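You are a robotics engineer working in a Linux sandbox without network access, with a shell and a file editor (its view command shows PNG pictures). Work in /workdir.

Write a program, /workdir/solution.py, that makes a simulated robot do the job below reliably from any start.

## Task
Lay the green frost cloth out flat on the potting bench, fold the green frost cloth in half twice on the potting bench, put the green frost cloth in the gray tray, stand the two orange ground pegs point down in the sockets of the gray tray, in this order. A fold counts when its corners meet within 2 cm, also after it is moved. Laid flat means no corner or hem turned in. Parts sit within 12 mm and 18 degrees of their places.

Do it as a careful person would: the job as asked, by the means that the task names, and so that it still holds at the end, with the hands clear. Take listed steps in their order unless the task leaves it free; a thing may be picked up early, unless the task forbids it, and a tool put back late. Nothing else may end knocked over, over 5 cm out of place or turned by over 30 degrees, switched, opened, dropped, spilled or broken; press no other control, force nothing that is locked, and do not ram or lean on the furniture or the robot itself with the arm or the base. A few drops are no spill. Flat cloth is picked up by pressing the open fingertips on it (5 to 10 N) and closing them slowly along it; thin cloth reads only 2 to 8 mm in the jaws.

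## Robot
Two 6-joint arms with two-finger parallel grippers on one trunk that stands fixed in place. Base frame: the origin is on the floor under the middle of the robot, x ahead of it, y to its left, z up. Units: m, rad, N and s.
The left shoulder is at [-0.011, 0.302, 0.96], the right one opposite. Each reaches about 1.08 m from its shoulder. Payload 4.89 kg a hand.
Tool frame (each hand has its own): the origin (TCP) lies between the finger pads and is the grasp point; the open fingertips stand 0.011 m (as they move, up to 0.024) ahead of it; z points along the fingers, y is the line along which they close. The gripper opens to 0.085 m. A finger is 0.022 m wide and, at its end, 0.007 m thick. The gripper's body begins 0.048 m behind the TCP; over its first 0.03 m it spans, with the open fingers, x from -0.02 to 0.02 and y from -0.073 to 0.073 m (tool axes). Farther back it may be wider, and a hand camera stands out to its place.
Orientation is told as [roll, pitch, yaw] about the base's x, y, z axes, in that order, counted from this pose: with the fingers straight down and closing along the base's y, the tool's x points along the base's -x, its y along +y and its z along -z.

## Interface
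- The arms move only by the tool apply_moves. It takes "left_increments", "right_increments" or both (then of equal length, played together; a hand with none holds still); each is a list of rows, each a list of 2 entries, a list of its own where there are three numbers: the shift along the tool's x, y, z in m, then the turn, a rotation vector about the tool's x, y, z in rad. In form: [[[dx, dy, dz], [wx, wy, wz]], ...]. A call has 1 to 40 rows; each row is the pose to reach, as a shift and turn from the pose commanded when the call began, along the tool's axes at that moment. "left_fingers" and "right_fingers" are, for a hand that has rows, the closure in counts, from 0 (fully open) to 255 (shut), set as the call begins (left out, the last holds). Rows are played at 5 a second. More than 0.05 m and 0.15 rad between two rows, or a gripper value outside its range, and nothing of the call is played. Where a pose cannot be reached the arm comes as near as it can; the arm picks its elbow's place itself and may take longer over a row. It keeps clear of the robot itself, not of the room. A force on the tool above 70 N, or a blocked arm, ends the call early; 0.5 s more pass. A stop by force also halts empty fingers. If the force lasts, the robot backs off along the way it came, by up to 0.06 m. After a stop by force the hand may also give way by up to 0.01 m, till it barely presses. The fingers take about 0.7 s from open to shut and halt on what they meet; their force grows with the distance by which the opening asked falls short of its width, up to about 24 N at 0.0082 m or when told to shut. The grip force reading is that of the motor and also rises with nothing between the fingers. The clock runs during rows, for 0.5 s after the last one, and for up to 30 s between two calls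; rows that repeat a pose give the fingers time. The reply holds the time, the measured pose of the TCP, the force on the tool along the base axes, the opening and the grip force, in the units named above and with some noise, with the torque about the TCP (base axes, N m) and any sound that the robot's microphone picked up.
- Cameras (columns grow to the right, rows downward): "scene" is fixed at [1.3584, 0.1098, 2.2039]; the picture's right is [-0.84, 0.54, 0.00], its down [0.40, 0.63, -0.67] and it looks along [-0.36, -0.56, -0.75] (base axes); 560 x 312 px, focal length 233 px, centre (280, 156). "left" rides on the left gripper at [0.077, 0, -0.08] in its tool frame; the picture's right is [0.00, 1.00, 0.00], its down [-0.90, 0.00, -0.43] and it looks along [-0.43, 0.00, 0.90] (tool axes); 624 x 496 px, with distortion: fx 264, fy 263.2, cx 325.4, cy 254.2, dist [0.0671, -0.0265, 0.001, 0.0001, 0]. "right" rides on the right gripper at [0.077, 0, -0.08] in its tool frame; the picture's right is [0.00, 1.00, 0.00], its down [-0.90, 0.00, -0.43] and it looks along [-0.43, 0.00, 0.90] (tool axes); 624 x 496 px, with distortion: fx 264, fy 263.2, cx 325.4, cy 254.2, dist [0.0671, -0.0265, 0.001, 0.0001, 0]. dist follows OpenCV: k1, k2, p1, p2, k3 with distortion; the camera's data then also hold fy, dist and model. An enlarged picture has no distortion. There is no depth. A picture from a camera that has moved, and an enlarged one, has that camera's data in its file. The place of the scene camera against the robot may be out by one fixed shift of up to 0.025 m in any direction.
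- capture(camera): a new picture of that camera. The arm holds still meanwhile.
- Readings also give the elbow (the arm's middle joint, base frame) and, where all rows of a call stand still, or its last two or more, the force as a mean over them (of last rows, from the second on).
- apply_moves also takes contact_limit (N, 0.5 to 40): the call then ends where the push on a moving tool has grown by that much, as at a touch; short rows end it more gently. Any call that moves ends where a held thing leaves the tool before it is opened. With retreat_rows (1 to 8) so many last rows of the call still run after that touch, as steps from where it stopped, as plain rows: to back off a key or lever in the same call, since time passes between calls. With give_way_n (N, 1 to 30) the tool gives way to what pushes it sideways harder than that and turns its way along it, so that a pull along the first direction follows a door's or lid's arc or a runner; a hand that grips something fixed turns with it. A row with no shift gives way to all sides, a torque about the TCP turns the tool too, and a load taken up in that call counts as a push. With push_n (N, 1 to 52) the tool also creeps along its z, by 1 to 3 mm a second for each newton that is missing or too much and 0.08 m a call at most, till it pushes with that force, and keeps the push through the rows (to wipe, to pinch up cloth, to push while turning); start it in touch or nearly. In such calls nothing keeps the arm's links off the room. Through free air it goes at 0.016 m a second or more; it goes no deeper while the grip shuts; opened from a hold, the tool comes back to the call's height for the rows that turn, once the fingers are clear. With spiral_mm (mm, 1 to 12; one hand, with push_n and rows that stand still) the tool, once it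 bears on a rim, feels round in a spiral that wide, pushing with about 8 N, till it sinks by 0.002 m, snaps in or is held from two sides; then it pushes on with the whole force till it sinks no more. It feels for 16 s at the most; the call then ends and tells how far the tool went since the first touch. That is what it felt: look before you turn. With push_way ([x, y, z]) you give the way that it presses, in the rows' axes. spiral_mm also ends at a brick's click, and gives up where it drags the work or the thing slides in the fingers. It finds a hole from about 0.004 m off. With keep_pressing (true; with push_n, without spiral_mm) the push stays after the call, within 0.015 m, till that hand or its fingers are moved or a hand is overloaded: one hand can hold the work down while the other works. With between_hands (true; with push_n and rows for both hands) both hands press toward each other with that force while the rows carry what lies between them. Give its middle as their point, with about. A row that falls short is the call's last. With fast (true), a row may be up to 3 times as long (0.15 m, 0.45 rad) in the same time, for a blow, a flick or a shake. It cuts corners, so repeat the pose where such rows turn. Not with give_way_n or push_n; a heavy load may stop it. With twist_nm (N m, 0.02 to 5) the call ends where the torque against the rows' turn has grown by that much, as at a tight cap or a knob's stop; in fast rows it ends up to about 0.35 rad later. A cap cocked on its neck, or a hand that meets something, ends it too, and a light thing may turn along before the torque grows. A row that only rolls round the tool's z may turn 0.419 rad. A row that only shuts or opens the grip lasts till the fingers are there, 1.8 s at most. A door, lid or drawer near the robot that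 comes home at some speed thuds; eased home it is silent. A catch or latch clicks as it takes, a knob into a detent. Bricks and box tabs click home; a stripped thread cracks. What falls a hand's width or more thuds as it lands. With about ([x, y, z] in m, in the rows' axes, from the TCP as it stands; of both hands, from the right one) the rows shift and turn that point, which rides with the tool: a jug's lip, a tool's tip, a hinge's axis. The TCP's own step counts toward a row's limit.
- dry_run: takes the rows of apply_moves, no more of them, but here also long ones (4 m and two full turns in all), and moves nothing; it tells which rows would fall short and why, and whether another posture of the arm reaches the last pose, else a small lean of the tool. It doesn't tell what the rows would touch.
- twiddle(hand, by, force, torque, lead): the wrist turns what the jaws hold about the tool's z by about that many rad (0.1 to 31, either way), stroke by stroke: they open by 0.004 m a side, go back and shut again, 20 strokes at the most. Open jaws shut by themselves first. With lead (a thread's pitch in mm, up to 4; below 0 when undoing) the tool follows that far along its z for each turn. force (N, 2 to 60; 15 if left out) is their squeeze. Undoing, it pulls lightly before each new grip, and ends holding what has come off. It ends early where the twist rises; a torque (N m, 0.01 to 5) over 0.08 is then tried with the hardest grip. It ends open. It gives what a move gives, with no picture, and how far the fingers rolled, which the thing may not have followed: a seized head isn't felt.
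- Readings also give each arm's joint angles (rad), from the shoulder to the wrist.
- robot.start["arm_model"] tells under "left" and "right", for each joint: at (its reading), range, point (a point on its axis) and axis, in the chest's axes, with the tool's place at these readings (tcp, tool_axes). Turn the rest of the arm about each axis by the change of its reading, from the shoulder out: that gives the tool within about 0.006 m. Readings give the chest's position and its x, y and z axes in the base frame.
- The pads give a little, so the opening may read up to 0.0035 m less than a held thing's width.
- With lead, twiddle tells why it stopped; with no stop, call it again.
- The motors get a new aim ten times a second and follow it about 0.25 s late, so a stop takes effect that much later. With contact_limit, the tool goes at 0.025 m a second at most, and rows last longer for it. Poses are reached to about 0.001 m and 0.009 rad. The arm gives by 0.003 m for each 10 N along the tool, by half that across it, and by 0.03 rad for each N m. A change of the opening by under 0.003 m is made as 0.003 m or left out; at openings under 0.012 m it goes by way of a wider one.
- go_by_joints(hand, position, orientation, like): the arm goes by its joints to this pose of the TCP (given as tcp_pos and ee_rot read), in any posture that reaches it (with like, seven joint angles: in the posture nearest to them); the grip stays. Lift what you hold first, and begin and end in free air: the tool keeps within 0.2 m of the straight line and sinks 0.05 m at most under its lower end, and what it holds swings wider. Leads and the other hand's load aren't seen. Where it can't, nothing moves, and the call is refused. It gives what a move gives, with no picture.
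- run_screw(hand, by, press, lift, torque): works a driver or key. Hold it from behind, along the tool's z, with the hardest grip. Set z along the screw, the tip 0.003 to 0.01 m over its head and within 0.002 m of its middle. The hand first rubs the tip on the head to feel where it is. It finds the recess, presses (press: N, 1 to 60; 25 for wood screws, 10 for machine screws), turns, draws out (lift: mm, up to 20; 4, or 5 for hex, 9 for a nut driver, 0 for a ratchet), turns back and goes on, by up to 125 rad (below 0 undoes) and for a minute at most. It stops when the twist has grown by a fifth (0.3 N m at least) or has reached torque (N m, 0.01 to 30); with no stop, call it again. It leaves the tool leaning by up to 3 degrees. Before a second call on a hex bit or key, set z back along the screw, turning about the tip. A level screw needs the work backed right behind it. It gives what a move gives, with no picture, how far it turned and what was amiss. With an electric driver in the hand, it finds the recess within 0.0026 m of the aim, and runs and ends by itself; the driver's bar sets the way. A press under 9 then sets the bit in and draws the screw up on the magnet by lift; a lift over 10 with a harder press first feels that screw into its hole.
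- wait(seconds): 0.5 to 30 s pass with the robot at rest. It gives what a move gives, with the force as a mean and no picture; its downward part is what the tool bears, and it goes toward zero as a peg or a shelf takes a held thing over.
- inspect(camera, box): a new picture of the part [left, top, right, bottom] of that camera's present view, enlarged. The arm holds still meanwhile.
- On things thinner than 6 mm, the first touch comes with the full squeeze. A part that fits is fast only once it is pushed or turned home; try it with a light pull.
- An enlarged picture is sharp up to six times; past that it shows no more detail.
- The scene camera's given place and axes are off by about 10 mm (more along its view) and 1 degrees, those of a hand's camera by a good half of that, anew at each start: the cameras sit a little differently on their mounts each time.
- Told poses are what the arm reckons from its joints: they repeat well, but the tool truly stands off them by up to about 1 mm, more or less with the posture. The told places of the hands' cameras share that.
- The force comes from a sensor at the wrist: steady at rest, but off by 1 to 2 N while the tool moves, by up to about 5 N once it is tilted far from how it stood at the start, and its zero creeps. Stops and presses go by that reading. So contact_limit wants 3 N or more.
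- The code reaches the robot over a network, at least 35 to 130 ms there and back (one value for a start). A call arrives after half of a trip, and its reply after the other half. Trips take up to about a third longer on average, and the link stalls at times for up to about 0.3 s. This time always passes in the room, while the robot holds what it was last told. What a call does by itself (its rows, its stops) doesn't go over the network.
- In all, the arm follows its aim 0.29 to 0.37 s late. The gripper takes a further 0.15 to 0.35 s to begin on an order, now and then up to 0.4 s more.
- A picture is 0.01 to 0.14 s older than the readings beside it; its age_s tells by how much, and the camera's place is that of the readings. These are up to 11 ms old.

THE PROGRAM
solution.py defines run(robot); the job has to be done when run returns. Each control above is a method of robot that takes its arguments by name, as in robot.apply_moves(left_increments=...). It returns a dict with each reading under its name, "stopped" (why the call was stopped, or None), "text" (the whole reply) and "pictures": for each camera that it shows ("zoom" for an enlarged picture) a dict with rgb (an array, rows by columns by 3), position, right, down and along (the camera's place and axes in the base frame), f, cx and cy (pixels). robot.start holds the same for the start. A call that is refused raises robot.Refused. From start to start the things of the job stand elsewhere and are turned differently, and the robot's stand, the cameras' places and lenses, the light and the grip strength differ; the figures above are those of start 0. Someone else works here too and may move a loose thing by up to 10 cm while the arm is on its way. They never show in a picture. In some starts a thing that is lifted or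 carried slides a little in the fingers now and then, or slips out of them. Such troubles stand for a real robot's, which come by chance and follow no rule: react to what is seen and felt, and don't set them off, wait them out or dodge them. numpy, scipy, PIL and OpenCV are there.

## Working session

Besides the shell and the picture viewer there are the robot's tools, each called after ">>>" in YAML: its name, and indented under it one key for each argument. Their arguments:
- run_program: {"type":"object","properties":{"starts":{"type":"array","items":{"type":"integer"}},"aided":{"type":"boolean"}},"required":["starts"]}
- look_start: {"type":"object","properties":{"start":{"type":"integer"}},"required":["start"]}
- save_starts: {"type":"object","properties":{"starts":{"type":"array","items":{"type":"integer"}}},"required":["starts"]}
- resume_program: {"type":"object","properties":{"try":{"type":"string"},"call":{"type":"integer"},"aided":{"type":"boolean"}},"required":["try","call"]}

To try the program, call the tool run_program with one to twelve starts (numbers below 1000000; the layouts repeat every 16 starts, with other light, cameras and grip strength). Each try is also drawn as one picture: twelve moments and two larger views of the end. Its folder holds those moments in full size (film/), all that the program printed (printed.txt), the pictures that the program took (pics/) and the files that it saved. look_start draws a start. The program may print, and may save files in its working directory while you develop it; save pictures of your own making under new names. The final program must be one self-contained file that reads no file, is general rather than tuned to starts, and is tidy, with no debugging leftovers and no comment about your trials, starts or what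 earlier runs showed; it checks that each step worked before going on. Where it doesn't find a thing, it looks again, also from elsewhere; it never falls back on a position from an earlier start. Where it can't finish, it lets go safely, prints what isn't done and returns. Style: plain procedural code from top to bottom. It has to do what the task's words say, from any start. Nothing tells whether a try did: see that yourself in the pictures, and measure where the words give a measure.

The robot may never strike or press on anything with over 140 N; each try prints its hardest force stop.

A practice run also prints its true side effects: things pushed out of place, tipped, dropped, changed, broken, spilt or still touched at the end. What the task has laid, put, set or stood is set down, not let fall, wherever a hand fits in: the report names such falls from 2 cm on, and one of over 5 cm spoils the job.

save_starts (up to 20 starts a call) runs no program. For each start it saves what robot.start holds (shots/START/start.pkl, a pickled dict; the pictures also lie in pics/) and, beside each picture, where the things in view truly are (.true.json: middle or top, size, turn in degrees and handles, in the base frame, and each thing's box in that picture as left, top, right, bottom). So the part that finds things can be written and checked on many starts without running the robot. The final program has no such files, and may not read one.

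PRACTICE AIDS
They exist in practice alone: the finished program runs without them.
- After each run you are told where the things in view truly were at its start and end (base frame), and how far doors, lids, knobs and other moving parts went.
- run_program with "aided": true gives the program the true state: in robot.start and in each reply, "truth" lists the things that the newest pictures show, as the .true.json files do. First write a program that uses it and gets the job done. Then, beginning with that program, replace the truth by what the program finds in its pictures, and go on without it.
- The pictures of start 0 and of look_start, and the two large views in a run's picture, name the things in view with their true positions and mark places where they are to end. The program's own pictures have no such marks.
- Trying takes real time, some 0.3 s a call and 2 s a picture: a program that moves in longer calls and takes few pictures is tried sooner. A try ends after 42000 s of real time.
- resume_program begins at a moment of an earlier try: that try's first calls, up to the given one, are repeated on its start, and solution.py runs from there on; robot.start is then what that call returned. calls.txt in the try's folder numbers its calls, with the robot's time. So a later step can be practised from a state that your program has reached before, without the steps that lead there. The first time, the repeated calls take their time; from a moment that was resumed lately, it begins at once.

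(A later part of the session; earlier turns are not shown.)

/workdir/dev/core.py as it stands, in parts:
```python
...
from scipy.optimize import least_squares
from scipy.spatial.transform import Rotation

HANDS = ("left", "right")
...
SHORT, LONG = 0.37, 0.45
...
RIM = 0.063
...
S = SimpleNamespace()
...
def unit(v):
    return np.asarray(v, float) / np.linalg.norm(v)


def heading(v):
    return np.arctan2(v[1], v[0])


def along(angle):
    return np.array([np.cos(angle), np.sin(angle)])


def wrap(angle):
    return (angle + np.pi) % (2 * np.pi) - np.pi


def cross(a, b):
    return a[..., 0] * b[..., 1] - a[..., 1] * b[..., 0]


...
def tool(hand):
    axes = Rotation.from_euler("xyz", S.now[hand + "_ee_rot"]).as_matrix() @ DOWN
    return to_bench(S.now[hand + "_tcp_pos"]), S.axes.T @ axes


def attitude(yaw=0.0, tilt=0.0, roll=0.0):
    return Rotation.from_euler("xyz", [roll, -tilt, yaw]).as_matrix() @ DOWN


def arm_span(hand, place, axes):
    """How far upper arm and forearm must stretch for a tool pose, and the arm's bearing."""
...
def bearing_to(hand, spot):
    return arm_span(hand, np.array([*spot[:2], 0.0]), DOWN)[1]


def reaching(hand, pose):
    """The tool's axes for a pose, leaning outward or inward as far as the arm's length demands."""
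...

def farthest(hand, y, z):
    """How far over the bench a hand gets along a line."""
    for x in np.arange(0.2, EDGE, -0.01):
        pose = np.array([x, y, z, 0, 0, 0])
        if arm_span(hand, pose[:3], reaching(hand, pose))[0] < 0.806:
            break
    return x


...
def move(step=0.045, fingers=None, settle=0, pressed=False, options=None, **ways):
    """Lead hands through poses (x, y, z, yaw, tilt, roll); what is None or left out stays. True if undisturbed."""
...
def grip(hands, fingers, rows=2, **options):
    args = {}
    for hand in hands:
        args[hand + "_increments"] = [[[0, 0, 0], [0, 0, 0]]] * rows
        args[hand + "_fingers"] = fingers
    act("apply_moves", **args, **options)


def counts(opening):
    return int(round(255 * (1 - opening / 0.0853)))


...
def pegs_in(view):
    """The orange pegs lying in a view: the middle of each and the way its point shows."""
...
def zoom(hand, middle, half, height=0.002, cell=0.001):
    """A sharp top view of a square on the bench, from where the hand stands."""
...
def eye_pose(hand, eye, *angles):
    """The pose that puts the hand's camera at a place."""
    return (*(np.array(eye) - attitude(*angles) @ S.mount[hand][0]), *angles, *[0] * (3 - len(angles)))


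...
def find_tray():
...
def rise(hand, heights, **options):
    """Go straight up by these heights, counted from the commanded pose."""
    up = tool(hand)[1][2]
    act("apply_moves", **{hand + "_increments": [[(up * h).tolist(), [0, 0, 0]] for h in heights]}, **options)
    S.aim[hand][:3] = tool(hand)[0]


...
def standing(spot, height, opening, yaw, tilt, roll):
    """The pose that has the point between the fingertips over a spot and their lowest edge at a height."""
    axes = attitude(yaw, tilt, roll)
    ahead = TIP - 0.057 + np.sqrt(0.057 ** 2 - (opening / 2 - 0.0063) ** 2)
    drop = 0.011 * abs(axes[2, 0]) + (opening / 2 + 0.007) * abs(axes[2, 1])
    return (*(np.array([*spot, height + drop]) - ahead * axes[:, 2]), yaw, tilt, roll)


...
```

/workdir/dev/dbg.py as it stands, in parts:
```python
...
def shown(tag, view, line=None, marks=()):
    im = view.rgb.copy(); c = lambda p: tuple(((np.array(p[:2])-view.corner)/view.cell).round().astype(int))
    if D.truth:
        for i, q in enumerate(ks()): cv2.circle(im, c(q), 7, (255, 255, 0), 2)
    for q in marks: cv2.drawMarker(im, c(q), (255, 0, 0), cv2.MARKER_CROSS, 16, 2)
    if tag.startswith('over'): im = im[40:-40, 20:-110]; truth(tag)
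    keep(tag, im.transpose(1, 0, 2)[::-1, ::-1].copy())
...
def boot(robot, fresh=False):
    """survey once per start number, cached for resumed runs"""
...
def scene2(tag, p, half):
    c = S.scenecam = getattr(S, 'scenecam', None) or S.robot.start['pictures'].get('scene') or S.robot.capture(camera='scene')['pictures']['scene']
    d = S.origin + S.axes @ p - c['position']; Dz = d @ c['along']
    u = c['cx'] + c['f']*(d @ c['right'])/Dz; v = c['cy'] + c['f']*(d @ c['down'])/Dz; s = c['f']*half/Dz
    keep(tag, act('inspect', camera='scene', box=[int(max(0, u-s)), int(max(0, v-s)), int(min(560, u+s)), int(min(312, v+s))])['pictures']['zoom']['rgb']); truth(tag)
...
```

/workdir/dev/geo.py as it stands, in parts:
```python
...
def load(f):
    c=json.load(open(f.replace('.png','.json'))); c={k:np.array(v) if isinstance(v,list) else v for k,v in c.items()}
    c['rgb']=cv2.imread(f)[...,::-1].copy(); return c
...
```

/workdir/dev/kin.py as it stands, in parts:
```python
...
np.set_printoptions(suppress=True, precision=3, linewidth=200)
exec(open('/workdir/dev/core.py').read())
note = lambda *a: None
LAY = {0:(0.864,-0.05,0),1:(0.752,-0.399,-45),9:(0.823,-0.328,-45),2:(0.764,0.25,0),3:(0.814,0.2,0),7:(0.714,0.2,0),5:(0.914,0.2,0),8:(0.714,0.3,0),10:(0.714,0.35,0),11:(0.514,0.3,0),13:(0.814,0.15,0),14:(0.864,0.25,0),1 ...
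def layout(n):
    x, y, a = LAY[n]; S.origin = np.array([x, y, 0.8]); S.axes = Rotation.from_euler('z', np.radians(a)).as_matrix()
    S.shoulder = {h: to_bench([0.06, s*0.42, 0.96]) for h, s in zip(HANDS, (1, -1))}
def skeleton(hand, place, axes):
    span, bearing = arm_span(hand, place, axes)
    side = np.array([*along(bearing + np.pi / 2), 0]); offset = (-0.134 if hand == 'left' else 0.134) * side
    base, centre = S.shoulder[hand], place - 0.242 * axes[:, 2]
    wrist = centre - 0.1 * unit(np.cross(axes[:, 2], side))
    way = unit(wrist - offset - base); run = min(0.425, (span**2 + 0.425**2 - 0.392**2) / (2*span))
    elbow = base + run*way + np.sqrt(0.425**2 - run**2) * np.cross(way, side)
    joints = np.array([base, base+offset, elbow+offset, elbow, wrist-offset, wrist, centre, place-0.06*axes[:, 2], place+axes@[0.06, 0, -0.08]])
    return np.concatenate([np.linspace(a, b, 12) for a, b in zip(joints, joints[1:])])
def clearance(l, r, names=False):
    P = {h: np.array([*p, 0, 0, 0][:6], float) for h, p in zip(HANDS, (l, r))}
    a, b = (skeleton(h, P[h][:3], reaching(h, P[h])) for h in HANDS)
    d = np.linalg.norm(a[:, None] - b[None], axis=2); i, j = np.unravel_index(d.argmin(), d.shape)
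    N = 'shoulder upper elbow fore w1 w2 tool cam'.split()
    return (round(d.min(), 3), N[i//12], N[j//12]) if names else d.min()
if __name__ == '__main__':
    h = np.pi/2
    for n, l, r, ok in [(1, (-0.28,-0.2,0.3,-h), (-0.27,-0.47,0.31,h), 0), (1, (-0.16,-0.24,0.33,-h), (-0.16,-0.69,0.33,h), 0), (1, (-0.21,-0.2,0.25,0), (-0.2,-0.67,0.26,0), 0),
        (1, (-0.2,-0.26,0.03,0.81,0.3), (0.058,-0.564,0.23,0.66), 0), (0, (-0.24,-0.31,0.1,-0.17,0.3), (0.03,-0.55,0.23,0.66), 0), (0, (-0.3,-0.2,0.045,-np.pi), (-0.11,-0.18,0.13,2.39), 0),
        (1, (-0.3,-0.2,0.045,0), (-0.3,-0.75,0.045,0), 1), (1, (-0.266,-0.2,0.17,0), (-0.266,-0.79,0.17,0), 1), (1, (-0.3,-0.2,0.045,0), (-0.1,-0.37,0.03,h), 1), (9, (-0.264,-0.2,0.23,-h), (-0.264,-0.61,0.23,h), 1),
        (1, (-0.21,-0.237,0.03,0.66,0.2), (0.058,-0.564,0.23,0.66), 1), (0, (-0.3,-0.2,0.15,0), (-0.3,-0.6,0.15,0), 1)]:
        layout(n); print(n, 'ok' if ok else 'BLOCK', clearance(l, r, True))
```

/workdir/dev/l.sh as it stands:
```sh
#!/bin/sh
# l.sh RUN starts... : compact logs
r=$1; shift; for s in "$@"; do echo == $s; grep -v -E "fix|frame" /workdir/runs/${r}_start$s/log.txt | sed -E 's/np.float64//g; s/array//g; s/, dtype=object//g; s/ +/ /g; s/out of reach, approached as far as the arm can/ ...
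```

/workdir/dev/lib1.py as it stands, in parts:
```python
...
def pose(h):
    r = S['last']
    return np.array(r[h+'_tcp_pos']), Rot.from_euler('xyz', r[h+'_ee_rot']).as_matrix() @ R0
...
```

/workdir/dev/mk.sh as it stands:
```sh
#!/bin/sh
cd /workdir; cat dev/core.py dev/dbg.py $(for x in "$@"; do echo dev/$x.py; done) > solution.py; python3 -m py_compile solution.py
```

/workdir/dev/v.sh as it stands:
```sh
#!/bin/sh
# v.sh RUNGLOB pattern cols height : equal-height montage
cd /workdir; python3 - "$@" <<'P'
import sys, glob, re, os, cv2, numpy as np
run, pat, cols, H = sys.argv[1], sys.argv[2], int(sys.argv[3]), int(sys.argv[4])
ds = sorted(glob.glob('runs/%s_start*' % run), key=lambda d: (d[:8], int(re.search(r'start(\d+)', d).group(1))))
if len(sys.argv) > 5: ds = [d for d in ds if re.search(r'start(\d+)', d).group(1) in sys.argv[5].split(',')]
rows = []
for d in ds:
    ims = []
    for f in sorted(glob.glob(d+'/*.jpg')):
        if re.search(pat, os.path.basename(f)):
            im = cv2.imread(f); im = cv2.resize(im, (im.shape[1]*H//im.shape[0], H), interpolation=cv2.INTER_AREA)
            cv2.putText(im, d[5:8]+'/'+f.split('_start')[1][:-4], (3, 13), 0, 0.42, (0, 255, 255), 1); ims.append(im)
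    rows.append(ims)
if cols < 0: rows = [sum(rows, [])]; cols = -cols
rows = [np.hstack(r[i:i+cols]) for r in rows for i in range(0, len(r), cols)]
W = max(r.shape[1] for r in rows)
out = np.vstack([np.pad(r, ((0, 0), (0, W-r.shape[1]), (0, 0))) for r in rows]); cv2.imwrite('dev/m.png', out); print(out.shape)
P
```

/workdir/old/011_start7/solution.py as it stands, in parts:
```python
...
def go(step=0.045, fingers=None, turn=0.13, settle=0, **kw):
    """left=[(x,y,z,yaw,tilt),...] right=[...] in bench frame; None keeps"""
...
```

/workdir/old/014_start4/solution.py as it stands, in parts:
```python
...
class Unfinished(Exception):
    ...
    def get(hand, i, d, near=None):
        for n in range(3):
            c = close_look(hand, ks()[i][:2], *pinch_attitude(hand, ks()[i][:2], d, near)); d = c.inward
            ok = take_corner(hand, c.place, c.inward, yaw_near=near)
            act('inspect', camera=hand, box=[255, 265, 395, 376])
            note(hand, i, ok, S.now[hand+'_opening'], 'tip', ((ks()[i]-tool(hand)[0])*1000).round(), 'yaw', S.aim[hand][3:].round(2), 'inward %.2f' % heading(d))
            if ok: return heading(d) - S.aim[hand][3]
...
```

```bash
cd /workdir; ls runs | tr '\n' ' '; echo; python3 - <<'P'
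import json,glob
f=sorted(glob.glob('shots/7/pics/*.true.json') or glob.glob('shots/*/pics/*.true.json'))
for g in f[:3]:
    d=json.load(open(g))
    for x in (d if isinstance(d,list) else d.get('things',d)):
        if any(k in x['name'] for k in ('peg','cloth','tray')): print(json.dumps(x)[:700])
    print()
    if 'scene' in g: break
P
ls runs/034_start2/pics | head -30; cat dev/x7.py | head -40
```

```text
006_start10 006_start11 006_start12 006_start15 006_start2 006_start4 006_start7 006_start8 007_start7 010_start0 010_start1 010_start10 010_start11 010_start12 010_start13 010_start14 010_start2 010_start3 010_start5 010_start6 010_start9 015_start7 016_start7 017_start7 018_start7 019_start7 020_start7 021_start7 022_start7 023_start7 024_start7 025_start7 026_start7 027_start7 028_start7 029_start7 030_start7 031_start7 032_start1 032_start11 032_start2 032_start3 032_start5 032_start8 033_start7 034_start0 034_start1 034_start11 034_start14 034_start2 034_start5 034_start8 034_start9 
{"name": "green frost cloth", "centre": [0.577, -0.203, 0.823], "corners": [[0.695, -0.164, 0.801], [0.528, -0.067, 0.801], [0.471, -0.19, 0.806], [0.617, -0.37, 0.801]], "top_z": 0.88, "own_corners": [[0.554, -0.091, 0.801], [0.471, -0.19, 0.806], [0.66, -0.313, 0.801], [0.695, -0.164, 0.801]], "lies_open": 0.23, "box": [-13, 134, 183, 290]}
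{"name": "gray tray", "top": [0.714, 0.2, 0.817], "size": [0.24, 0.28], "yaw": -90.0}
{"name": "orange ground peg", "centre": [0.487, 0.268, 0.82], "size": [0.026, 0.014, 0.096], "yaw": 180.0, "tilt": 90, "foot_top_z": [0.813, 0.827], "box": [403, 138, 494, 163]}
{"name": "orange ground peg", "centre": [0.487, 0.132, 0.82], "size": [0.026, 0.014, 0.096], "yaw": 0.0, "tilt": 90, "foot_top_z": [0.813, 0.827], "box": [292, 140, 373, 163]}
{"name": "gray tray", "centre": [0.701, 0.2, 0.838], "size": [0.25, 0.316, 0.05], "yaw": -90.0, "tilt": 0, "foot_top_z": [0.813, 0.863], "box": [286, 195, 493, 392]}

{"name": "green frost cloth", "centre": [0.577, -0.203, 0.823], "corners": [[0.695, -0.164, 0.801], [0.528, -0.067, 0.801], [0.471, -0.19, 0.806], [0.617, -0.37, 0.801]], "top_z": 0.88, "own_corners": [[0.554, -0.091, 0.801], [0.471, -0.19, 0.806], [0.66, -0.313, 0.801], [0.695, -0.164, 0.801]], "lies_open": 0.23, "box": [266, -2, 559, 221]}
{"name": "gray tray", "top": [0.714, 0.2, 0.817], "size": [0.24, 0.28], "yaw": -90.0}
{"name": "orange ground peg", "centre": [0.487, 0.268, 0.82], "size": [0.026, 0.014, 0.096], "yaw": 180.0, "tilt": 90, "foot_top_z": [0.813, 0.827]}
{"name": "orange ground peg", "centre": [0.487, 0.132, 0.82], "size": [0.026, 0.014, 0.096], "yaw": 0.0, "tilt": 90, "foot_top_z": [0.813, 0.827]}
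{"name": "gray tray", "centre": [0.701, 0.2, 0.838], "size": [0.25, 0.316, 0.05], "yaw": -90.0, "tilt": 0, "foot_top_z": [0.813, 0.863], "box": [571, 131, 664, 346]}

{"name": "green frost cloth", "centre": [0.577, -0.203, 0.823], "corners": [[0.695, -0.164, 0.801], [0.528, -0.067, 0.801], [0.471, -0.19, 0.806], [0.617, -0.37, 0.801]], "top_z": 0.88, "own_corners": [[0.554, -0.091, 0.801], [0.471, -0.19, 0.806], [0.66, -0.313, 0.801], [0.695, -0.164, 0.801]], "lies_open": 0.23, "box": [315, 201, 371, 234]}
{"name": "gray tray", "top": [0.714, 0.2, 0.817], "size": [0.24, 0.28], "yaw": -90.0}
{"name": "orange ground peg", "centre": [0.487, 0.268, 0.82], "size": [0.026, 0.014, 0.096], "yaw": 180.0, "tilt": 90, "foot_top_z": [0.813, 0.827], "box": [427, 251, 449, 266]}
{"name": "orange ground peg", "centre": [0.487, 0.132, 0.82], "size": [0.026, 0.014, 0.096], "yaw": 0.0, "tilt": 90, "foot_top_z": [0.813, 0.827], "box": [400, 233, 420, 248]}
{"name": "gray tray", "centre": [0.701, 0.2, 0.838], "size": [0.25, 0.316, 0.05], "yaw": -90.0, "tilt": 0, "foot_top_z": [0.813, 0.863], "box": [362, 240, 446, 312]}

000_left.json
000_left.png
000_right.json
000_right.png
000_scene.json
000_scene.png
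003_zoom.json
003_zoom.png
006_zoom.json
006_zoom.png
018_zoom.json
018_zoom.png
020_zoom.json
020_zoom.png
030_zoom.json
030_zoom.png
036_zoom.json
036_zoom.png
044_zoom.json
044_zoom.png
046_zoom.json
046_zoom.png
055_zoom.json
055_zoom.png
063_zoom.json
063_zoom.png
071_zoom.json
071_zoom.png
def outline_corners(line):
    return {k: line[np.argmax(line @ np.array(d))] for k, d in dict(nl=(-1, 1), nr=(-1, -1), fl=(1, 1), fr=(1, -1)).items()}
def arc(p, q, h, y0, y1, end=0.014, n=10):
    return [(*(p + (q-p)*(1-np.cos(np.pi*s))/2), TIP + end + h*np.sin(np.pi*s), y0+(y1-y0)*s, 0, 0) for s in np.linspace(0, 1, n+1)[1:]]
def run(robot):
    boot(robot); e = exp(); note('exp', e)
    C = outline_corners(overview())
    if e < 2:
        s = (0.45, 0.25)[e]; depth = 0.05
        p, q = C['nl']+s*(C['fl']-C['nl']), C['nr']+s*(C['fr']-C['nr']); d = d2 = unit(q-p); turn = 0
    else:
        p, q = C['nl'], C['nr']; d = unit([1, -1]); d2 = unit([-1, -1]); depth = 0.06; turn = -np.pi/2
    H = hold_at('right', p, d, 2, depth, yaw_near=0.5)
    move(right=[astride(H, 0.06, 0.12)]); gather({'right': H}); tips('right')
    w = arc(p+depth*d, q-(depth-0.005)*d2, 0.15, H.yaw, H.yaw+turn)
    move(right=w[:5], step=0.03); scene('a', 0.08, 0.27)
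    move(right=w[5:], step=0.03, settle=1); scene('c', 0.05, 0.27)
    grip(['right'], counts(0.075), rows=3); move(right=[(None, None, 0.12)]); overview()
```

```bash
cd /workdir
python3 - <<'P'
s = open('dev/core.py').read()
s = s.replace('''def farthest(hand, y, z):''', '''def skeleton(hand, place, axes):
    """Points along the middle of an arm's links for a tool pose."""
    span, bearing = arm_span(hand, place, axes)
    side = np.array([*along(bearing + np.pi / 2), 0])
    base, offset, centre = S.shoulder[hand], (-0.134 if hand == "left" else 0.134) * side, place - 0.242 * axes[:, 2]
    wrist = centre - 0.1 * unit(np.cross(axes[:, 2], side))
    way, run = unit(wrist - offset - base), min(0.425, (span ** 2 + 0.425 ** 2 - 0.392 ** 2) / (2 * span))
    elbow = base + run * way + np.sqrt(0.425 ** 2 - run ** 2) * np.cross(way, side)
    joints = [base, base + offset, elbow + offset, elbow, wrist - offset, wrist, centre, place + axes @ [0.03, 0, -0.07]]
    return np.concatenate([np.linspace(a, b, 10) for a, b in zip(joints, joints[1:])])


def clearance(poses):
    """The least distance between the two arms' links, with the hands at these poses or else where they are."""
    left, right = (skeleton(h, pose[:3], reaching(h, pose)) for h in HANDS for pose in [np.array(poses.get(h, S.aim[h]))])
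    return cdist(left, right).min()


def within_reach(hand, pose):
    """Whether a hand can take a pose just as it is given."""
    span, bearing = arm_span(hand, np.array(pose[:3]), attitude(*pose[3:]))
    return 0.21 < span < 0.805 and abs(pose[3] - bearing) < 2.8


def farthest(hand, y, z):''')
s = s.replace('from scipy.spatial.transform import Rotation', 'from scipy.spatial.distance import cdist\nfrom scipy.spatial.transform import Rotation')
open('dev/core.py','w').write(s)
P
cat > dev/pegs.py <<'E'


# -------------------------------------------------------------------- pegs

PEG = 0.096
PEG_LEAN = 0.65


def parked(hand):
    """A pose for an idle hand, out of the other's way."""
    x, y = S.shoulder[hand][:2]
    spot = (min(x + 0.55, -0.3), max(y + 0.2, 0.3)) if hand == "left" else (max(x + 0.4, -0.25), min(y - 0.08, -0.6))
    return (*spot, 0.36, 0.0, 0.0, 0.0)


def park(hand):
    move(**{hand: [(None, None, max(S.aim[hand][2], 0.2)), parked(hand)]}, fingers=0)


def other(hand):
    return HANDS[hand == "left"]


def peg_grip(hand, peg, height):
    """The pose that takes a lying peg just under its head, the fingers slanting toward its point."""
    bearing = bearing_to(hand, peg.place)
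    yaw = bearing + np.clip(wrap(heading(-peg.way) - bearing), -2.7, 2.7)
    return standing(peg.place - (PEG / 2 - 0.033) * peg.way, height, 0.014, yaw, -PEG_LEAN, 0.0)


def peg_upright(point, socket, height, yaw):
    """The pose that has the held peg upright, its point at a height over a socket."""
    tilt = np.pi / 2 - PEG_LEAN
    return (*(np.array([*socket, height]) - attitude(yaw, tilt) @ point), yaw, tilt, 0.0)


def pick_peg(hand, peg):
    """Look at a peg from close by and grip it; tells where its point is in the tool's axes, or None."""
    move(**{hand: [(None, None, max(S.aim[hand][2], 0.2)), peg_grip(hand, peg, 0.15)]}, fingers=counts(0.045), settle=1)
    view = zoom(hand, peg.place, 0.08, 0.02, 0.0006)
    shown('peg', view)
    peg = min(pegs_in(view), key=lambda p: np.linalg.norm(p.place - peg.place), default=None)
    if peg is None:
        return None
    move(**{hand: [peg_grip(hand, peg, 0.035)]})
    move(**{hand: [peg_grip(hand, peg, -0.01)]}, step=0.01, options={"contact_limit": 4})
    rise(hand, [0.0025, 0.0025])
    grip([hand], 255)
    place, axes = tool(hand)
    level = place[2] - peg_grip(hand, peg, 0.0)[2] + 0.004
    note('peg grip', hand, peg.place.round(4), peg.way.round(3), 'level %.4f' % level, S.now[hand + "_opening"])
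    rise(hand, [0.01, 0.04, 0.08])
    if not 0.008 < S.now[hand + "_opening"] < 0.018:
        return None
    return axes.T @ ([*(peg.place + PEG / 2 * peg.way), level] - place) * [1, 0, 1]


def seat_peg(hand, point, socket):
    """Lower the held peg into a socket till it rests there, and let it go."""
    yaw = np.clip(bearing_to(hand, socket), -0.5, 0.5)
    move(**{hand: [(None, None, 0.2), peg_upright(point, socket, RIM + 0.06, yaw), peg_upright(point, socket, RIM + 0.012, yaw)]},
         settle=1)
    scene2('seat', [*socket, 0.08], 0.08)
    move(**{hand: [peg_upright(point, socket, 0.0, yaw)]}, step=0.01, options={"contact_limit": 5})
    place, axes = tool(hand)
    note('seated', (place + axes @ point).round(4), S.now[hand + "_opening"], S.now[hand + "_force"])
    grip([hand], counts(0.045))
    move(**{hand: [(*(place - 0.05 * axes[:, 2]),), (None, None, 0.22, None, 0.3)]})


def stand_pegs():
    park("right")
    sockets = find_tray().sockets
    for _ in range(2):
        park("right")
        move(left=[(None, None, max(S.aim["left"][2], 0.2)), eye_pose("left", (-0.22, 0.0, 0.34), 0.0, 0.0)], fingers=0, settle=1)
        peg = pegs_in(zoom("left", (-0.17, 0.0), 0.24, 0.02))[0]
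        socket = min(sockets, key=lambda s: np.linalg.norm(s - peg.place))
        sockets = [s for s in sockets if s is not socket]
        hand = max(HANDS, key=lambda h: 2 * within_reach(h, peg_grip(h, peg, 0.0)) + min(0.22, clearance(
            {h: peg_grip(h, peg, 0.15), other(h): parked(other(h))})))
        if hand == "right":
            park("left")
        point = pick_peg(hand, peg)
        if point is not None:
            seat_peg(hand, point, socket)
E
cat > dev/x11.py <<'E'
def probe(hand, pose):
    place, axes = tool(hand); a = reaching(hand, np.array(pose, float))
    r = S.robot.dry_run(**{hand + "_increments": [[(axes.T @ (np.array(pose[:3]) - place)).tolist(), Rotation.from_matrix(axes.T @ a).as_rotvec().tolist()]]})
    return r['text']
def run(robot):
    boot(robot); stand_pegs(); scene2('end', [-0.157, 0, 0.06], 0.15)
    if N in (1, 9, 11):
        park("left")
        for y in (-0.57, -0.65):
            for yaw, tilt in ((np.pi/2, 0), (np.pi/2, 0.5), (0, 0)):
                move(right=[(None, None, 0.25), (-0.2, y, 0.25, yaw, tilt, 0)])
                for z in (0.25, 0.08):
                    out = []
                    for x in (-0.26, -0.28, -0.3, -0.32, -0.35, -0.38):
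                        t = probe('right', (x, y, z, yaw, tilt, 0)); out.append(re.sub(r'\s+', ' ', t)[:110])
                    note('probe', y, z, round(yaw, 1), tilt, out)
E
dev/mk.sh pegs x11; python3 - <<'P'
exec(open('/workdir/dev/kin.py').read().split("def skeleton")[0]); exec(open('/workdir/dev/pegs.py').read())
for n in LAY:
    layout(n); S.aim={h:np.array(parked(h)) for h in HANDS}
    out=[]
    for s in (1,-1):
        peg=SimpleNamespace(place=np.array([-0.227,0.068*s]),way=np.array([0,-s]))
        for h in HANDS:
            out.append('%s:%d/%.2f'%(h[0],within_reach(h,peg_grip(h,peg,0)),min(clearance({h:peg_grip(h,peg,z)}) for z in (0,0.15))))
    print(n,S.shoulder['left'][:2],S.shoulder['right'][:2],out)
P
```

```text
0 [-0.804  0.47 ] [-0.804 -0.37 ] ['l:1/0.60', 'r:1/0.43', 'l:0/0.37', 'r:1/0.60']
1 [-1.068  0.09 ] [-0.474 -0.504] ['l:1/0.49', 'r:1/0.31', 'l:1/0.18', 'r:1/0.55']
9 [-1.068 -0.011] [-0.474 -0.605] ['l:1/0.53', 'r:1/0.31', 'l:1/0.26', 'r:1/0.56']
2 [-0.704  0.17 ] [-0.704 -0.67 ] ['l:1/0.59', 'r:0/0.25', 'l:1/0.49', 'r:1/0.43']
3 [-0.754  0.22 ] [-0.754 -0.62 ] ['l:1/0.59', 'r:0/0.27', 'l:1/0.46', 'r:1/0.50']
7 [-0.654  0.22 ] [-0.654 -0.62 ] ['l:1/0.54', 'r:0/0.25', 'l:1/0.43', 'r:1/0.41']
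5 [-0.854  0.22 ] [-0.854 -0.62 ] ['l:1/0.58', 'r:0/0.31', 'l:1/0.46', 'r:1/0.54']
8 [-0.654  0.12 ] [-0.654 -0.72 ] ['l:1/0.56', 'r:0/0.20', 'l:1/0.49', 'r:1/0.36']
10 [-0.654  0.07 ] [-0.654 -0.77 ] ['l:1/0.58', 'r:0/0.17', 'l:1/0.50', 'r:1/0.34']
11 [-0.454  0.12 ] [-0.454 -0.72 ] ['l:0/0.40', 'r:0/0.05', 'l:1/0.39', 'r:1/0.16']
13 [-0.754  0.27 ] [-0.754 -0.57 ] ['l:1/0.59', 'r:0/0.30', 'l:1/0.41', 'r:1/0.53']
14 [-0.804  0.17 ] [-0.804 -0.67 ] ['l:1/0.59', 'r:0/0.28', 'l:1/0.50', 'r:1/0.50']
15 [-0.604  0.17 ] [-0.604 -0.67 ] ['l:1/0.51', 'r:0/0.19', 'l:1/0.43', 'r:1/0.34']
```

>>> run_program:
  starts: [0,1,5,9,10,11]
  aided: true

```text
start 0: the program ran to its end; ended at 68 s after 35 calls; force stops 0; side effects: none; picture: runs/035_start0/film.png
truly, at the start (base frame, m): green frost cloth middle [0.709, -0.462, 0.825], its own corners [[0.666, -0.348, 0.801], [0.603, -0.456, 0.816], [0.807, -0.57, 0.801], [0.782, -0.418, 0.804]], 20% lying open; potting bench top [1.11, 0.11, 0.8], turned -90.0 degrees; gray tray top [0.864, -0.05, 0.817], turned -90.0 degrees; orange ground peg middle [0.637, 0.018, 0.82], turned 180.0 degrees; orange ground peg middle [0.637, -0.118, 0.82], turned 0.0 degrees
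truly, at the end (base frame, m): green frost cloth middle [0.709, -0.462, 0.825], its own corners [[0.666, -0.348, 0.801], [0.603, -0.456, 0.816], [0.807, -0.57, 0.801], [0.782, -0.418, 0.804]], 20% lying open; potting bench top [1.11, 0.11, 0.8], turned -90.0 degrees; gray tray top [0.861, -0.05, 0.817], turned -90.0 degrees; orange ground peg middle [0.702, 0.012, 0.865], turned 68.0 degrees; orange ground peg middle [0.702, -0.109, 0.865], turned 104.0 degrees; frost kit board middle [0.812, -0.05, 0.806], turned -90.0 degrees; gray tray middle [0.847, -0.05, 0.838], turned -90.0 degrees; potting scoop middle [0.864, 0.268, 0.821], turned -93.0 degrees; ball of twine middle [0.972, 0.19, 0.835], turned -89.0 degrees; small spray bottle middle [0.92, -0.835, 0.912], turned 110.0 degrees

start 1: the program ran to its end; ended at 65 s after 95 calls; force stops 0; side effects: none; picture: runs/035_start1/film.png
truly, at the start (base frame, m): green frost cloth middle [0.34, -0.665, 0.82], its own corners [[0.395, -0.575, 0.801], [0.279, -0.554, 0.814], [0.28, -0.793, 0.806], [0.451, -0.769, 0.801]], 28% lying open; potting bench top [1.04, -0.459, 0.8], turned -135.0 degrees; gray tray top [0.752, -0.399, 0.817], turned -135.0 degrees; orange ground peg middle [0.64, -0.19, 0.82], turned 135.0 degrees; orange ground peg middle [0.544, -0.286, 0.82], turned -45.0 degrees
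truly, at the end (base frame, m): green frost cloth middle [0.34, -0.665, 0.82], its own corners [[0.395, -0.575, 0.801], [0.279, -0.554, 0.814], [0.28, -0.793, 0.806], [0.451, -0.769, 0.801]], 28% lying open; gray tray top [0.752, -0.399, 0.817], turned -135.0 degrees; orange ground peg middle [0.64, -0.19, 0.82], turned 135.0 degrees; orange ground peg middle [0.544, -0.286, 0.82], turned -45.0 degrees; small spray bottle middle [0.237, -0.993, 0.912], turned 65.0 degrees

start 5: the program ran to its end; ended at 59 s after 34 calls; force stops 0; side effects: none; picture: runs/035_start5/film.png
truly, at the start (base frame, m): green frost cloth middle [0.781, -0.205, 0.826], its own corners [[0.776, -0.092, 0.801], [0.669, -0.17, 0.813], [0.824, -0.338, 0.801], [0.79, -0.154, 0.869]], 18% lying open; potting bench top [1.16, 0.36, 0.8], turned -90.0 degrees; gray tray top [0.914, 0.2, 0.817], turned -90.0 degrees; orange ground peg middle [0.687, 0.268, 0.82], turned 180.0 degrees; orange ground peg middle [0.687, 0.132, 0.82], turned 0.0 degrees; frost kit board middle [0.862, 0.2, 0.806], turned -90.0 degrees
truly, at the end (base frame, m): green frost cloth middle [0.781, -0.205, 0.826], its own corners [[0.776, -0.092, 0.801], [0.669, -0.17, 0.813], [0.824, -0.338, 0.801], [0.79, -0.154, 0.869]], 18% lying open; potting bench top [1.16, 0.36, 0.8], turned -90.0 degrees; gray tray top [0.912, 0.2, 0.817], turned -90.0 degrees; orange ground peg middle [0.753, 0.261, 0.865], turned 88.0 degrees; orange ground peg middle [0.752, 0.141, 0.865], turned 78.0 degrees; frost kit board middle [0.862, 0.2, 0.806], turned -90.0 degrees; gray tray middle [0.898, 0.2, 0.838], turned -90.0 degrees; small spray bottle trigger middle [0.98, -0.614, 0.98], turned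 to -0.0 degrees (shut 0.0, open 20.0); small spray bottle middle [0.97, -0.585, 0.912], turned 110.0 degrees; potting scoop middle [0.923, 0.543, 0.821], turned -87.0 degrees; ball of twine middle [1.032, 0.443, 0.835], turned -90.0 degrees
truly, parts that move: small spray bottle trigger turns from 0 (shut) to 20 (open) degrees: -0 at the start, -0 to -0 on the way, -0 at the end

start 9: the program ran to its end; ended at 77 s after 103 calls; force stops 0; side effects: none; picture: runs/035_start9/film.png
truly, at the start (base frame, m): green frost cloth middle [0.403, -0.529, 0.823], its own corners [[0.45, -0.435, 0.801], [0.331, -0.432, 0.813], [0.396, -0.646, 0.805], [0.426, -0.566, 0.842]], 21% lying open; gray tray top [0.823, -0.328, 0.817], turned -135.0 degrees; orange ground peg middle [0.711, -0.119, 0.82], turned 135.0 degrees; orange ground peg middle [0.615, -0.216, 0.82], turned -45.0 degrees; small spray bottle middle [0.308, -0.923, 0.912], turned 65.0 degrees
truly, at the end (base frame, m): green frost cloth middle [0.403, -0.529, 0.823], its own corners [[0.45, -0.435, 0.801], [0.331, -0.432, 0.813], [0.396, -0.646, 0.805], [0.426, -0.566, 0.842]], 21% lying open; gray tray top [0.823, -0.328, 0.817], turned -135.0 degrees; orange ground peg middle [0.711, -0.119, 0.82], turned 135.0 degrees; orange ground peg middle [0.669, -0.258, 0.865], turned 51.0 degrees; small spray bottle middle [0.308, -0.923, 0.912], turned 65.0 degrees

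start 10: the program ran to its end; ended at 85 s after 56 calls; force stops 0; side effects: none; picture: runs/035_start10/film.png
truly, at the start (base frame, m): green frost cloth middle [0.573, -0.053, 0.821], its own corners [[0.549, 0.065, 0.801], [0.452, -0.025, 0.818], [0.618, -0.193, 0.809], [0.622, -0.045, 0.819]], 26% lying open; potting bench top [0.96, 0.51, 0.8], turned -90.0 degrees; gray tray top [0.714, 0.35, 0.817], turned -90.0 degrees; orange ground peg middle [0.487, 0.418, 0.82], turned 180.0 degrees; orange ground peg middle [0.487, 0.282, 0.82], turned 0.0 degrees; frost kit board middle [0.662, 0.35, 0.806], turned -90.0 degrees; gray tray middle [0.701, 0.35, 0.838], turned -90.0 degrees; small spray bottle trigger middle [0.78, -0.464, 0.98], turned to -0.0 degrees (shut 0.0, open 20.0); small spray bottle middle [0.77, -0.435, 0.912], turned 110.0 degrees
truly, at the end (base frame, m): green frost cloth middle [0.573, -0.053, 0.821], its own corners [[0.549, 0.065, 0.801], [0.452, -0.025, 0.818], [0.618, -0.193, 0.809], [0.622, -0.045, 0.819]], 26% lying open; potting bench top [0.96, 0.51, 0.8], turned -90.0 degrees; gray tray top [0.712, 0.349, 0.817], turned -90.0 degrees; orange ground peg middle [0.553, 0.409, 0.865], turned 104.0 degrees; orange ground peg middle [0.553, 0.289, 0.865], turned 90.0 degrees; frost kit board middle [0.662, 0.35, 0.806], turned -90.0 degrees; gray tray middle [0.699, 0.349, 0.838], turned -90.0 degrees; small spray bottle trigger middle [0.78, -0.464, 0.98], turned to -0.0 degrees (shut 0.0, open 20.0); small spray bottle middle [0.77, -0.435, 0.912], turned 110.0 degrees; potting scoop middle [0.708, 0.683, 0.821], turned -89.0 degrees; ball of twine middle [0.822, 0.595, 0.835], turned -89.0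 degrees
truly, parts that move: small spray bottle trigger turns from 0 (shut) to 20 (open) degrees: -0 at the start, -0 to -0 on the way, -0 at the end

start 11: the program ran to its end; ended at 86 s after 113 calls; force stops 0; side effects: none; picture: runs/035_start11/film.png
truly, at the start (base frame, m): green frost cloth middle [0.374, -0.087, 0.828], its own corners [[0.309, 0.017, 0.801], [0.263, -0.108, 0.814], [0.476, -0.192, 0.801], [0.367, -0.023, 0.859]], 17% lying open; potting bench top [0.76, 0.46, 0.8], turned -90.0 degrees; gray tray top [0.514, 0.3, 0.817], turned -90.0 degrees; orange ground peg middle [0.287, 0.368, 0.82], turned 180.0 degrees; orange ground peg middle [0.287, 0.232, 0.82], turned 0.0 degrees; pouch top middle [0.819, 0.343, 0.927]; gray tray middle [0.501, 0.3, 0.838], turned -90.0 degrees; small spray bottle middle [0.57, -0.485, 0.912], turned 110.0 degrees; mycorrhizae pouch middle [0.759, 0.378, 0.854], turned -121.0 degrees; frost kit board middle [0.462, 0.3, 0.806], turned -90.0 degrees; ball of twine middle [0.612, 0.514, 0.835], turned -90.0 degrees; potting scoop middle [0.5, 0.57, 0.821], turned -80.0 degrees
truly, at the end (base frame, m): green frost cloth middle [0.374, -0.087, 0.828], its own corners [[0.309, 0.017, 0.801], [0.263, -0.108, 0.814], [0.476, -0.192, 0.801], [0.367, -0.023, 0.859]], 17% lying open; potting bench top [0.76, 0.46, 0.8], turned -90.0 degrees; gray tray top [0.528, 0.301, 0.817], turned -88.0 degrees; orange ground peg middle [0.281, 0.368, 0.82], turned 171.0 degrees; orange ground peg middle [0.323, 0.374, 0.822], turned -141.0 degrees; frost kit board middle [0.462, 0.3, 0.806], turned -90.0 degrees; gray tray middle [0.515, 0.3, 0.838], turned -88.0 degrees; small spray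 bottle middle [0.57, -0.485, 0.912], turned 110.0 degrees; potting scoop middle [0.5, 0.57, 0.821], turned -80.0 degrees; ball of twine middle [0.612, 0.514, 0.835], turned -90.0 degrees
```

```bash
cd /workdir; X=probe W=220 dev/l.sh 035 0 1 5 9 10 11; for s in 1 9 11; do grep probe runs/035_start$s/log.txt | head -3 | cut -c1-700; done; dev/v.sh 035 'peg|seat|end' 5 220 0,1,9,11
```

```text
== 0
 21 peg grip right [-0.2233 -0.0664] [-0.003 1. ] level 0.0173 0.0109
 28 seat open 0.2 [[-194,-298,1],[-257,-406,16],[-53,-519,1],[-78,-368,4]]
 31 seated [-0.1551 -0.0606 0.0147] 0.0109 [-0.5,-1.9,1.4]
 53 peg grip left [-0.2254 0.0633] [-0. -1.] level 0.0181 0.0109
 60 seat open 0.2 [[-194,-298,1],[-257,-406,16],[-53,-519,1],[-78,-368,4]]
 64 seated [-0.1573 0.0607 0.0126] 0.0109 [-0.5,-0.3,0.3]
 68 end open 0.2 [[-194,-298,1],[-257,-406,16],[-53,-519,1],[-78,-368,4]]
== 1
 33 end open 0.28 [[-129,-378,0],[-226,-444,13],[-57,-613,5],[48,-476,0]]
== 5
 17 peg grip left [-0.2254 -0.0666] [0.005 1. ] level 0.0174 0.0112
 24 seat open 0.18 [[-137,-293,1],[-245,-370,13],[-90,-539,1],[-124,-355,69]]
 28 seated [-0.1567 -0.0609 0.0153] 0.0108 [-0.9,2.2,4.4]
 45 peg grip left [-0.2266 0.0658] [-0.003 -1. ] level 0.0183 0.0108
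 52 seat open 0.18 [[-137,-293,1],[-245,-370,13],[-90,-539,1],[-124,-355,69]]
 55 seated [-0.1567 0.0599 0.0156] 0.0108 [-2.3,1.9,4.6]
 59 end open 0.18 [[-137,-293,1],[-245,-370,13],[-90,-539,1],[-124,-355,69]]
== 9
 20 peg grip left [-0.2256 -0.0641] [0.001 1. ] level 0.0178 0.0107
 27 seat open 0.21 [[-188,-340,1],[-274,-422,13],[-77,-527,5],[-112,-450,42]]
 31 seated [-0.156 -0.0604 0.0124] 0.0107 [-0.1,0.1,2.8]
 43 end open 0.21 [[-188,-340,1],[-274,-422,13],[-77,-527,5],[-112,-450,42]]
== 10
 45 peg grip left [-0.2258 -0.0638] [-0. 1.] level 0.0175 0.0108
 51 seat open 0.26 [[-165,-284,1],[-262,-374,18],[-97,-543,9],[-92,-395,19]]
 55 seated [-0.1567 -0.0607 0.0135] 0.0108 [-0.5,1.2,-1.8]
 72 peg grip left [-0.2263 0.0631] [-0. -1.] level 0.0173 0.0112
 78 seat open 0.26 [[-165,-284,1],[-262,-374,18],[-97,-543,9],[-92,-395,19]]
 81 seated [-0.1561 0.0603 0.0107] 0.0108 [-0.4,1.9,-2.1]
 85 end open 0.26 [[-165,-284,1],[-262,-374,18],[-97,-543,9],[-92,-395,19]]
== 11
 18 peg grip left [-0.2257 -0.0627] [0.005 1. ] level 0.0156 0.0107
 25 seat open 0.17 [[-206,-282,-1],[-252,-407,12],[-39,-492,-1],[-148,-323,57]]
 29 seated [-0.2093 -0.0522 0.0169] 0.0107 [0.2,0.2,0.1]
 44 peg grip left [-0.207 -0.0043] [-0.821 -0.57 ] level 0.0240 0.0107
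 50 seat open 0.17 [[-206,-282,-1],[-252,-407,12],[-39,-492,-1],[-148,-323,57]]
 54 seated [-0.2183 0.045 0.0235] 0.0111 [0.4,-0.1,0.0]
 58 end open 0.17 [[-206,-282,-1],[-252,-407,12],[-39,-492,-1],[-148,-323,57]]
 60 SHORT {'left': (([-0.21,0.11,0.25]),([-0.3 ,0.32088394,0.36 ,0. ,0. ,0. ]))} ["left hand : row 3 (row 3: the arm would meet the robot's body; short by 0.019 m and 0.017 rad)"]
   41 probe -0.57 0.25 1.6 0 ['every row is in reach', 'every row is in reach', 'every row is in reach', 'every row is in reach', 'right hand would fall short: row 1 (row 1: joint 6 at its end (1 is at the shoulder); short by 0.012 m and 0.0', 'right hand would fall short: row 1 (row 1: joint 6 at its end (1 is at the shoulder); short by 0.043 m and 0.0']
   41 probe -0.57 0.08 1.6 0 ['every row is in reach', 'every row is in reach', 'every row is in reach', "right hand would fall short: row 1 (row 1: the arm would meet the robot's body; short by 0.013 m and 0.017 rad", "right hand would fall short: row 1 (row 1: the arm would meet the robot's body; short by 0.093 m and 0.227 rad", "right hand would fall short: row 1 (row 1: the arm would meet the robot's body; short by 0.105 m and 0.052 rad"]
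   44 probe -0.57 0.25 1.6 0.5 ['every row is in reach', 'every row is in reach', 'every row is in reach', 'every row is in reach', 'right hand would fall short: row 1 (row 1: joint 6 at its end (1 is at the shoulder); short by 0.024 m and 0.0', 'right hand would fall short: row 1 (row 1: joint 6 at its end (1 is at the shoulder); short by 0.054 m and 0.0']
   51 probe -0.57 0.25 1.6 0 ['every row is in reach', 'every row is in reach', 'every row is in reach', 'every row is in reach', "right hand would fall short: row 1 (row 1: the arm can't take that pose from this posture; short by 0.004 m an", "right hand would fall short: row 1 (row 1: the arm can't take that pose from this posture; short by 0.034 m an"]
   51 probe -0.57 0.08 1.6 0 ['every row is in reach', 'every row is in reach', "right hand would fall short: row 1 (row 1: the arm would meet the robot's body; short by 0.035 m and 0.052 rad", "right hand would fall short: row 1 (row 1: the arm would meet the robot's body; short by 0.066 m and 0.14 rad;", "right hand would fall short: row 1 (row 1: the arm would meet the robot's body; short by 0.109 m and 0.07 rad;", "right hand would fall short: row 1 (row 1: the arm would meet the robot's body; short by 0.134 m and 0.07 rad;"]
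   55 probe -0.57 0.25 1.6 0.5 ['every row is in reach', 'every row is in reach', "right hand would fall short: row 1 (row 1: the arm would meet the robot's body; short by 0.02 m and 0.0 rad; a", "right hand would fall short: row 1 (row 1: the arm would meet the robot's body; short by 0.039 m and 0.0 rad; ", "right hand would fall short: row 1 (row 1: the arm would meet the robot's body; short by 0.07 m and 0.0 rad; a", "right hand would fall short: row 1 (row 1: the arm would meet the robot's body; short by 0.099 m and 0.0 rad; "]
   64 probe -0.57 0.25 1.6 0 ['every row is in reach', 'every row is in reach', 'every row is in reach', 'every row is in reach', 'every row is in reach', 'every row is in reach']
   64 probe -0.57 0.08 1.6 0 ['every row is in reach', 'every row is in reach', 'every row is in reach', "right hand would fall short: row 1 (row 1: the arm would meet the robot's body; short by 0.008 m and 0.0 rad; ", "right hand would fall short: row 1 (row 1: the arm would meet the robot's body; short by 0.048 m and 0.052 rad", "right hand would fall short: row 1 (row 1: the arm would meet the robot's body; short by 0.076 m and 0.105 rad"]
   67 probe -0.57 0.25 1.6 0.5 ['every row is in reach', "right hand would fall short: row 1 (row 1: the arm would meet the robot's body; short by 0.008 m and 0.0 rad; ", "right hand would fall short: row 1 (row 1: the arm would meet the robot's body; short by 0.028 m and 0.0 rad; ", "right hand would fall short: row 1 (row 1: the arm would meet the robot's body; short by 0.048 m and 0.0 rad; ", "right hand would fall short: row 1 (row 1: the arm would meet the robot's body; short by 0.078 m and 0.0 rad; ", "right hand would fall short: row 1 (row 1: the arm would meet the robot's body; short by 0.108 m and 0.0 rad; "]
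(880, 1622, 3)
```

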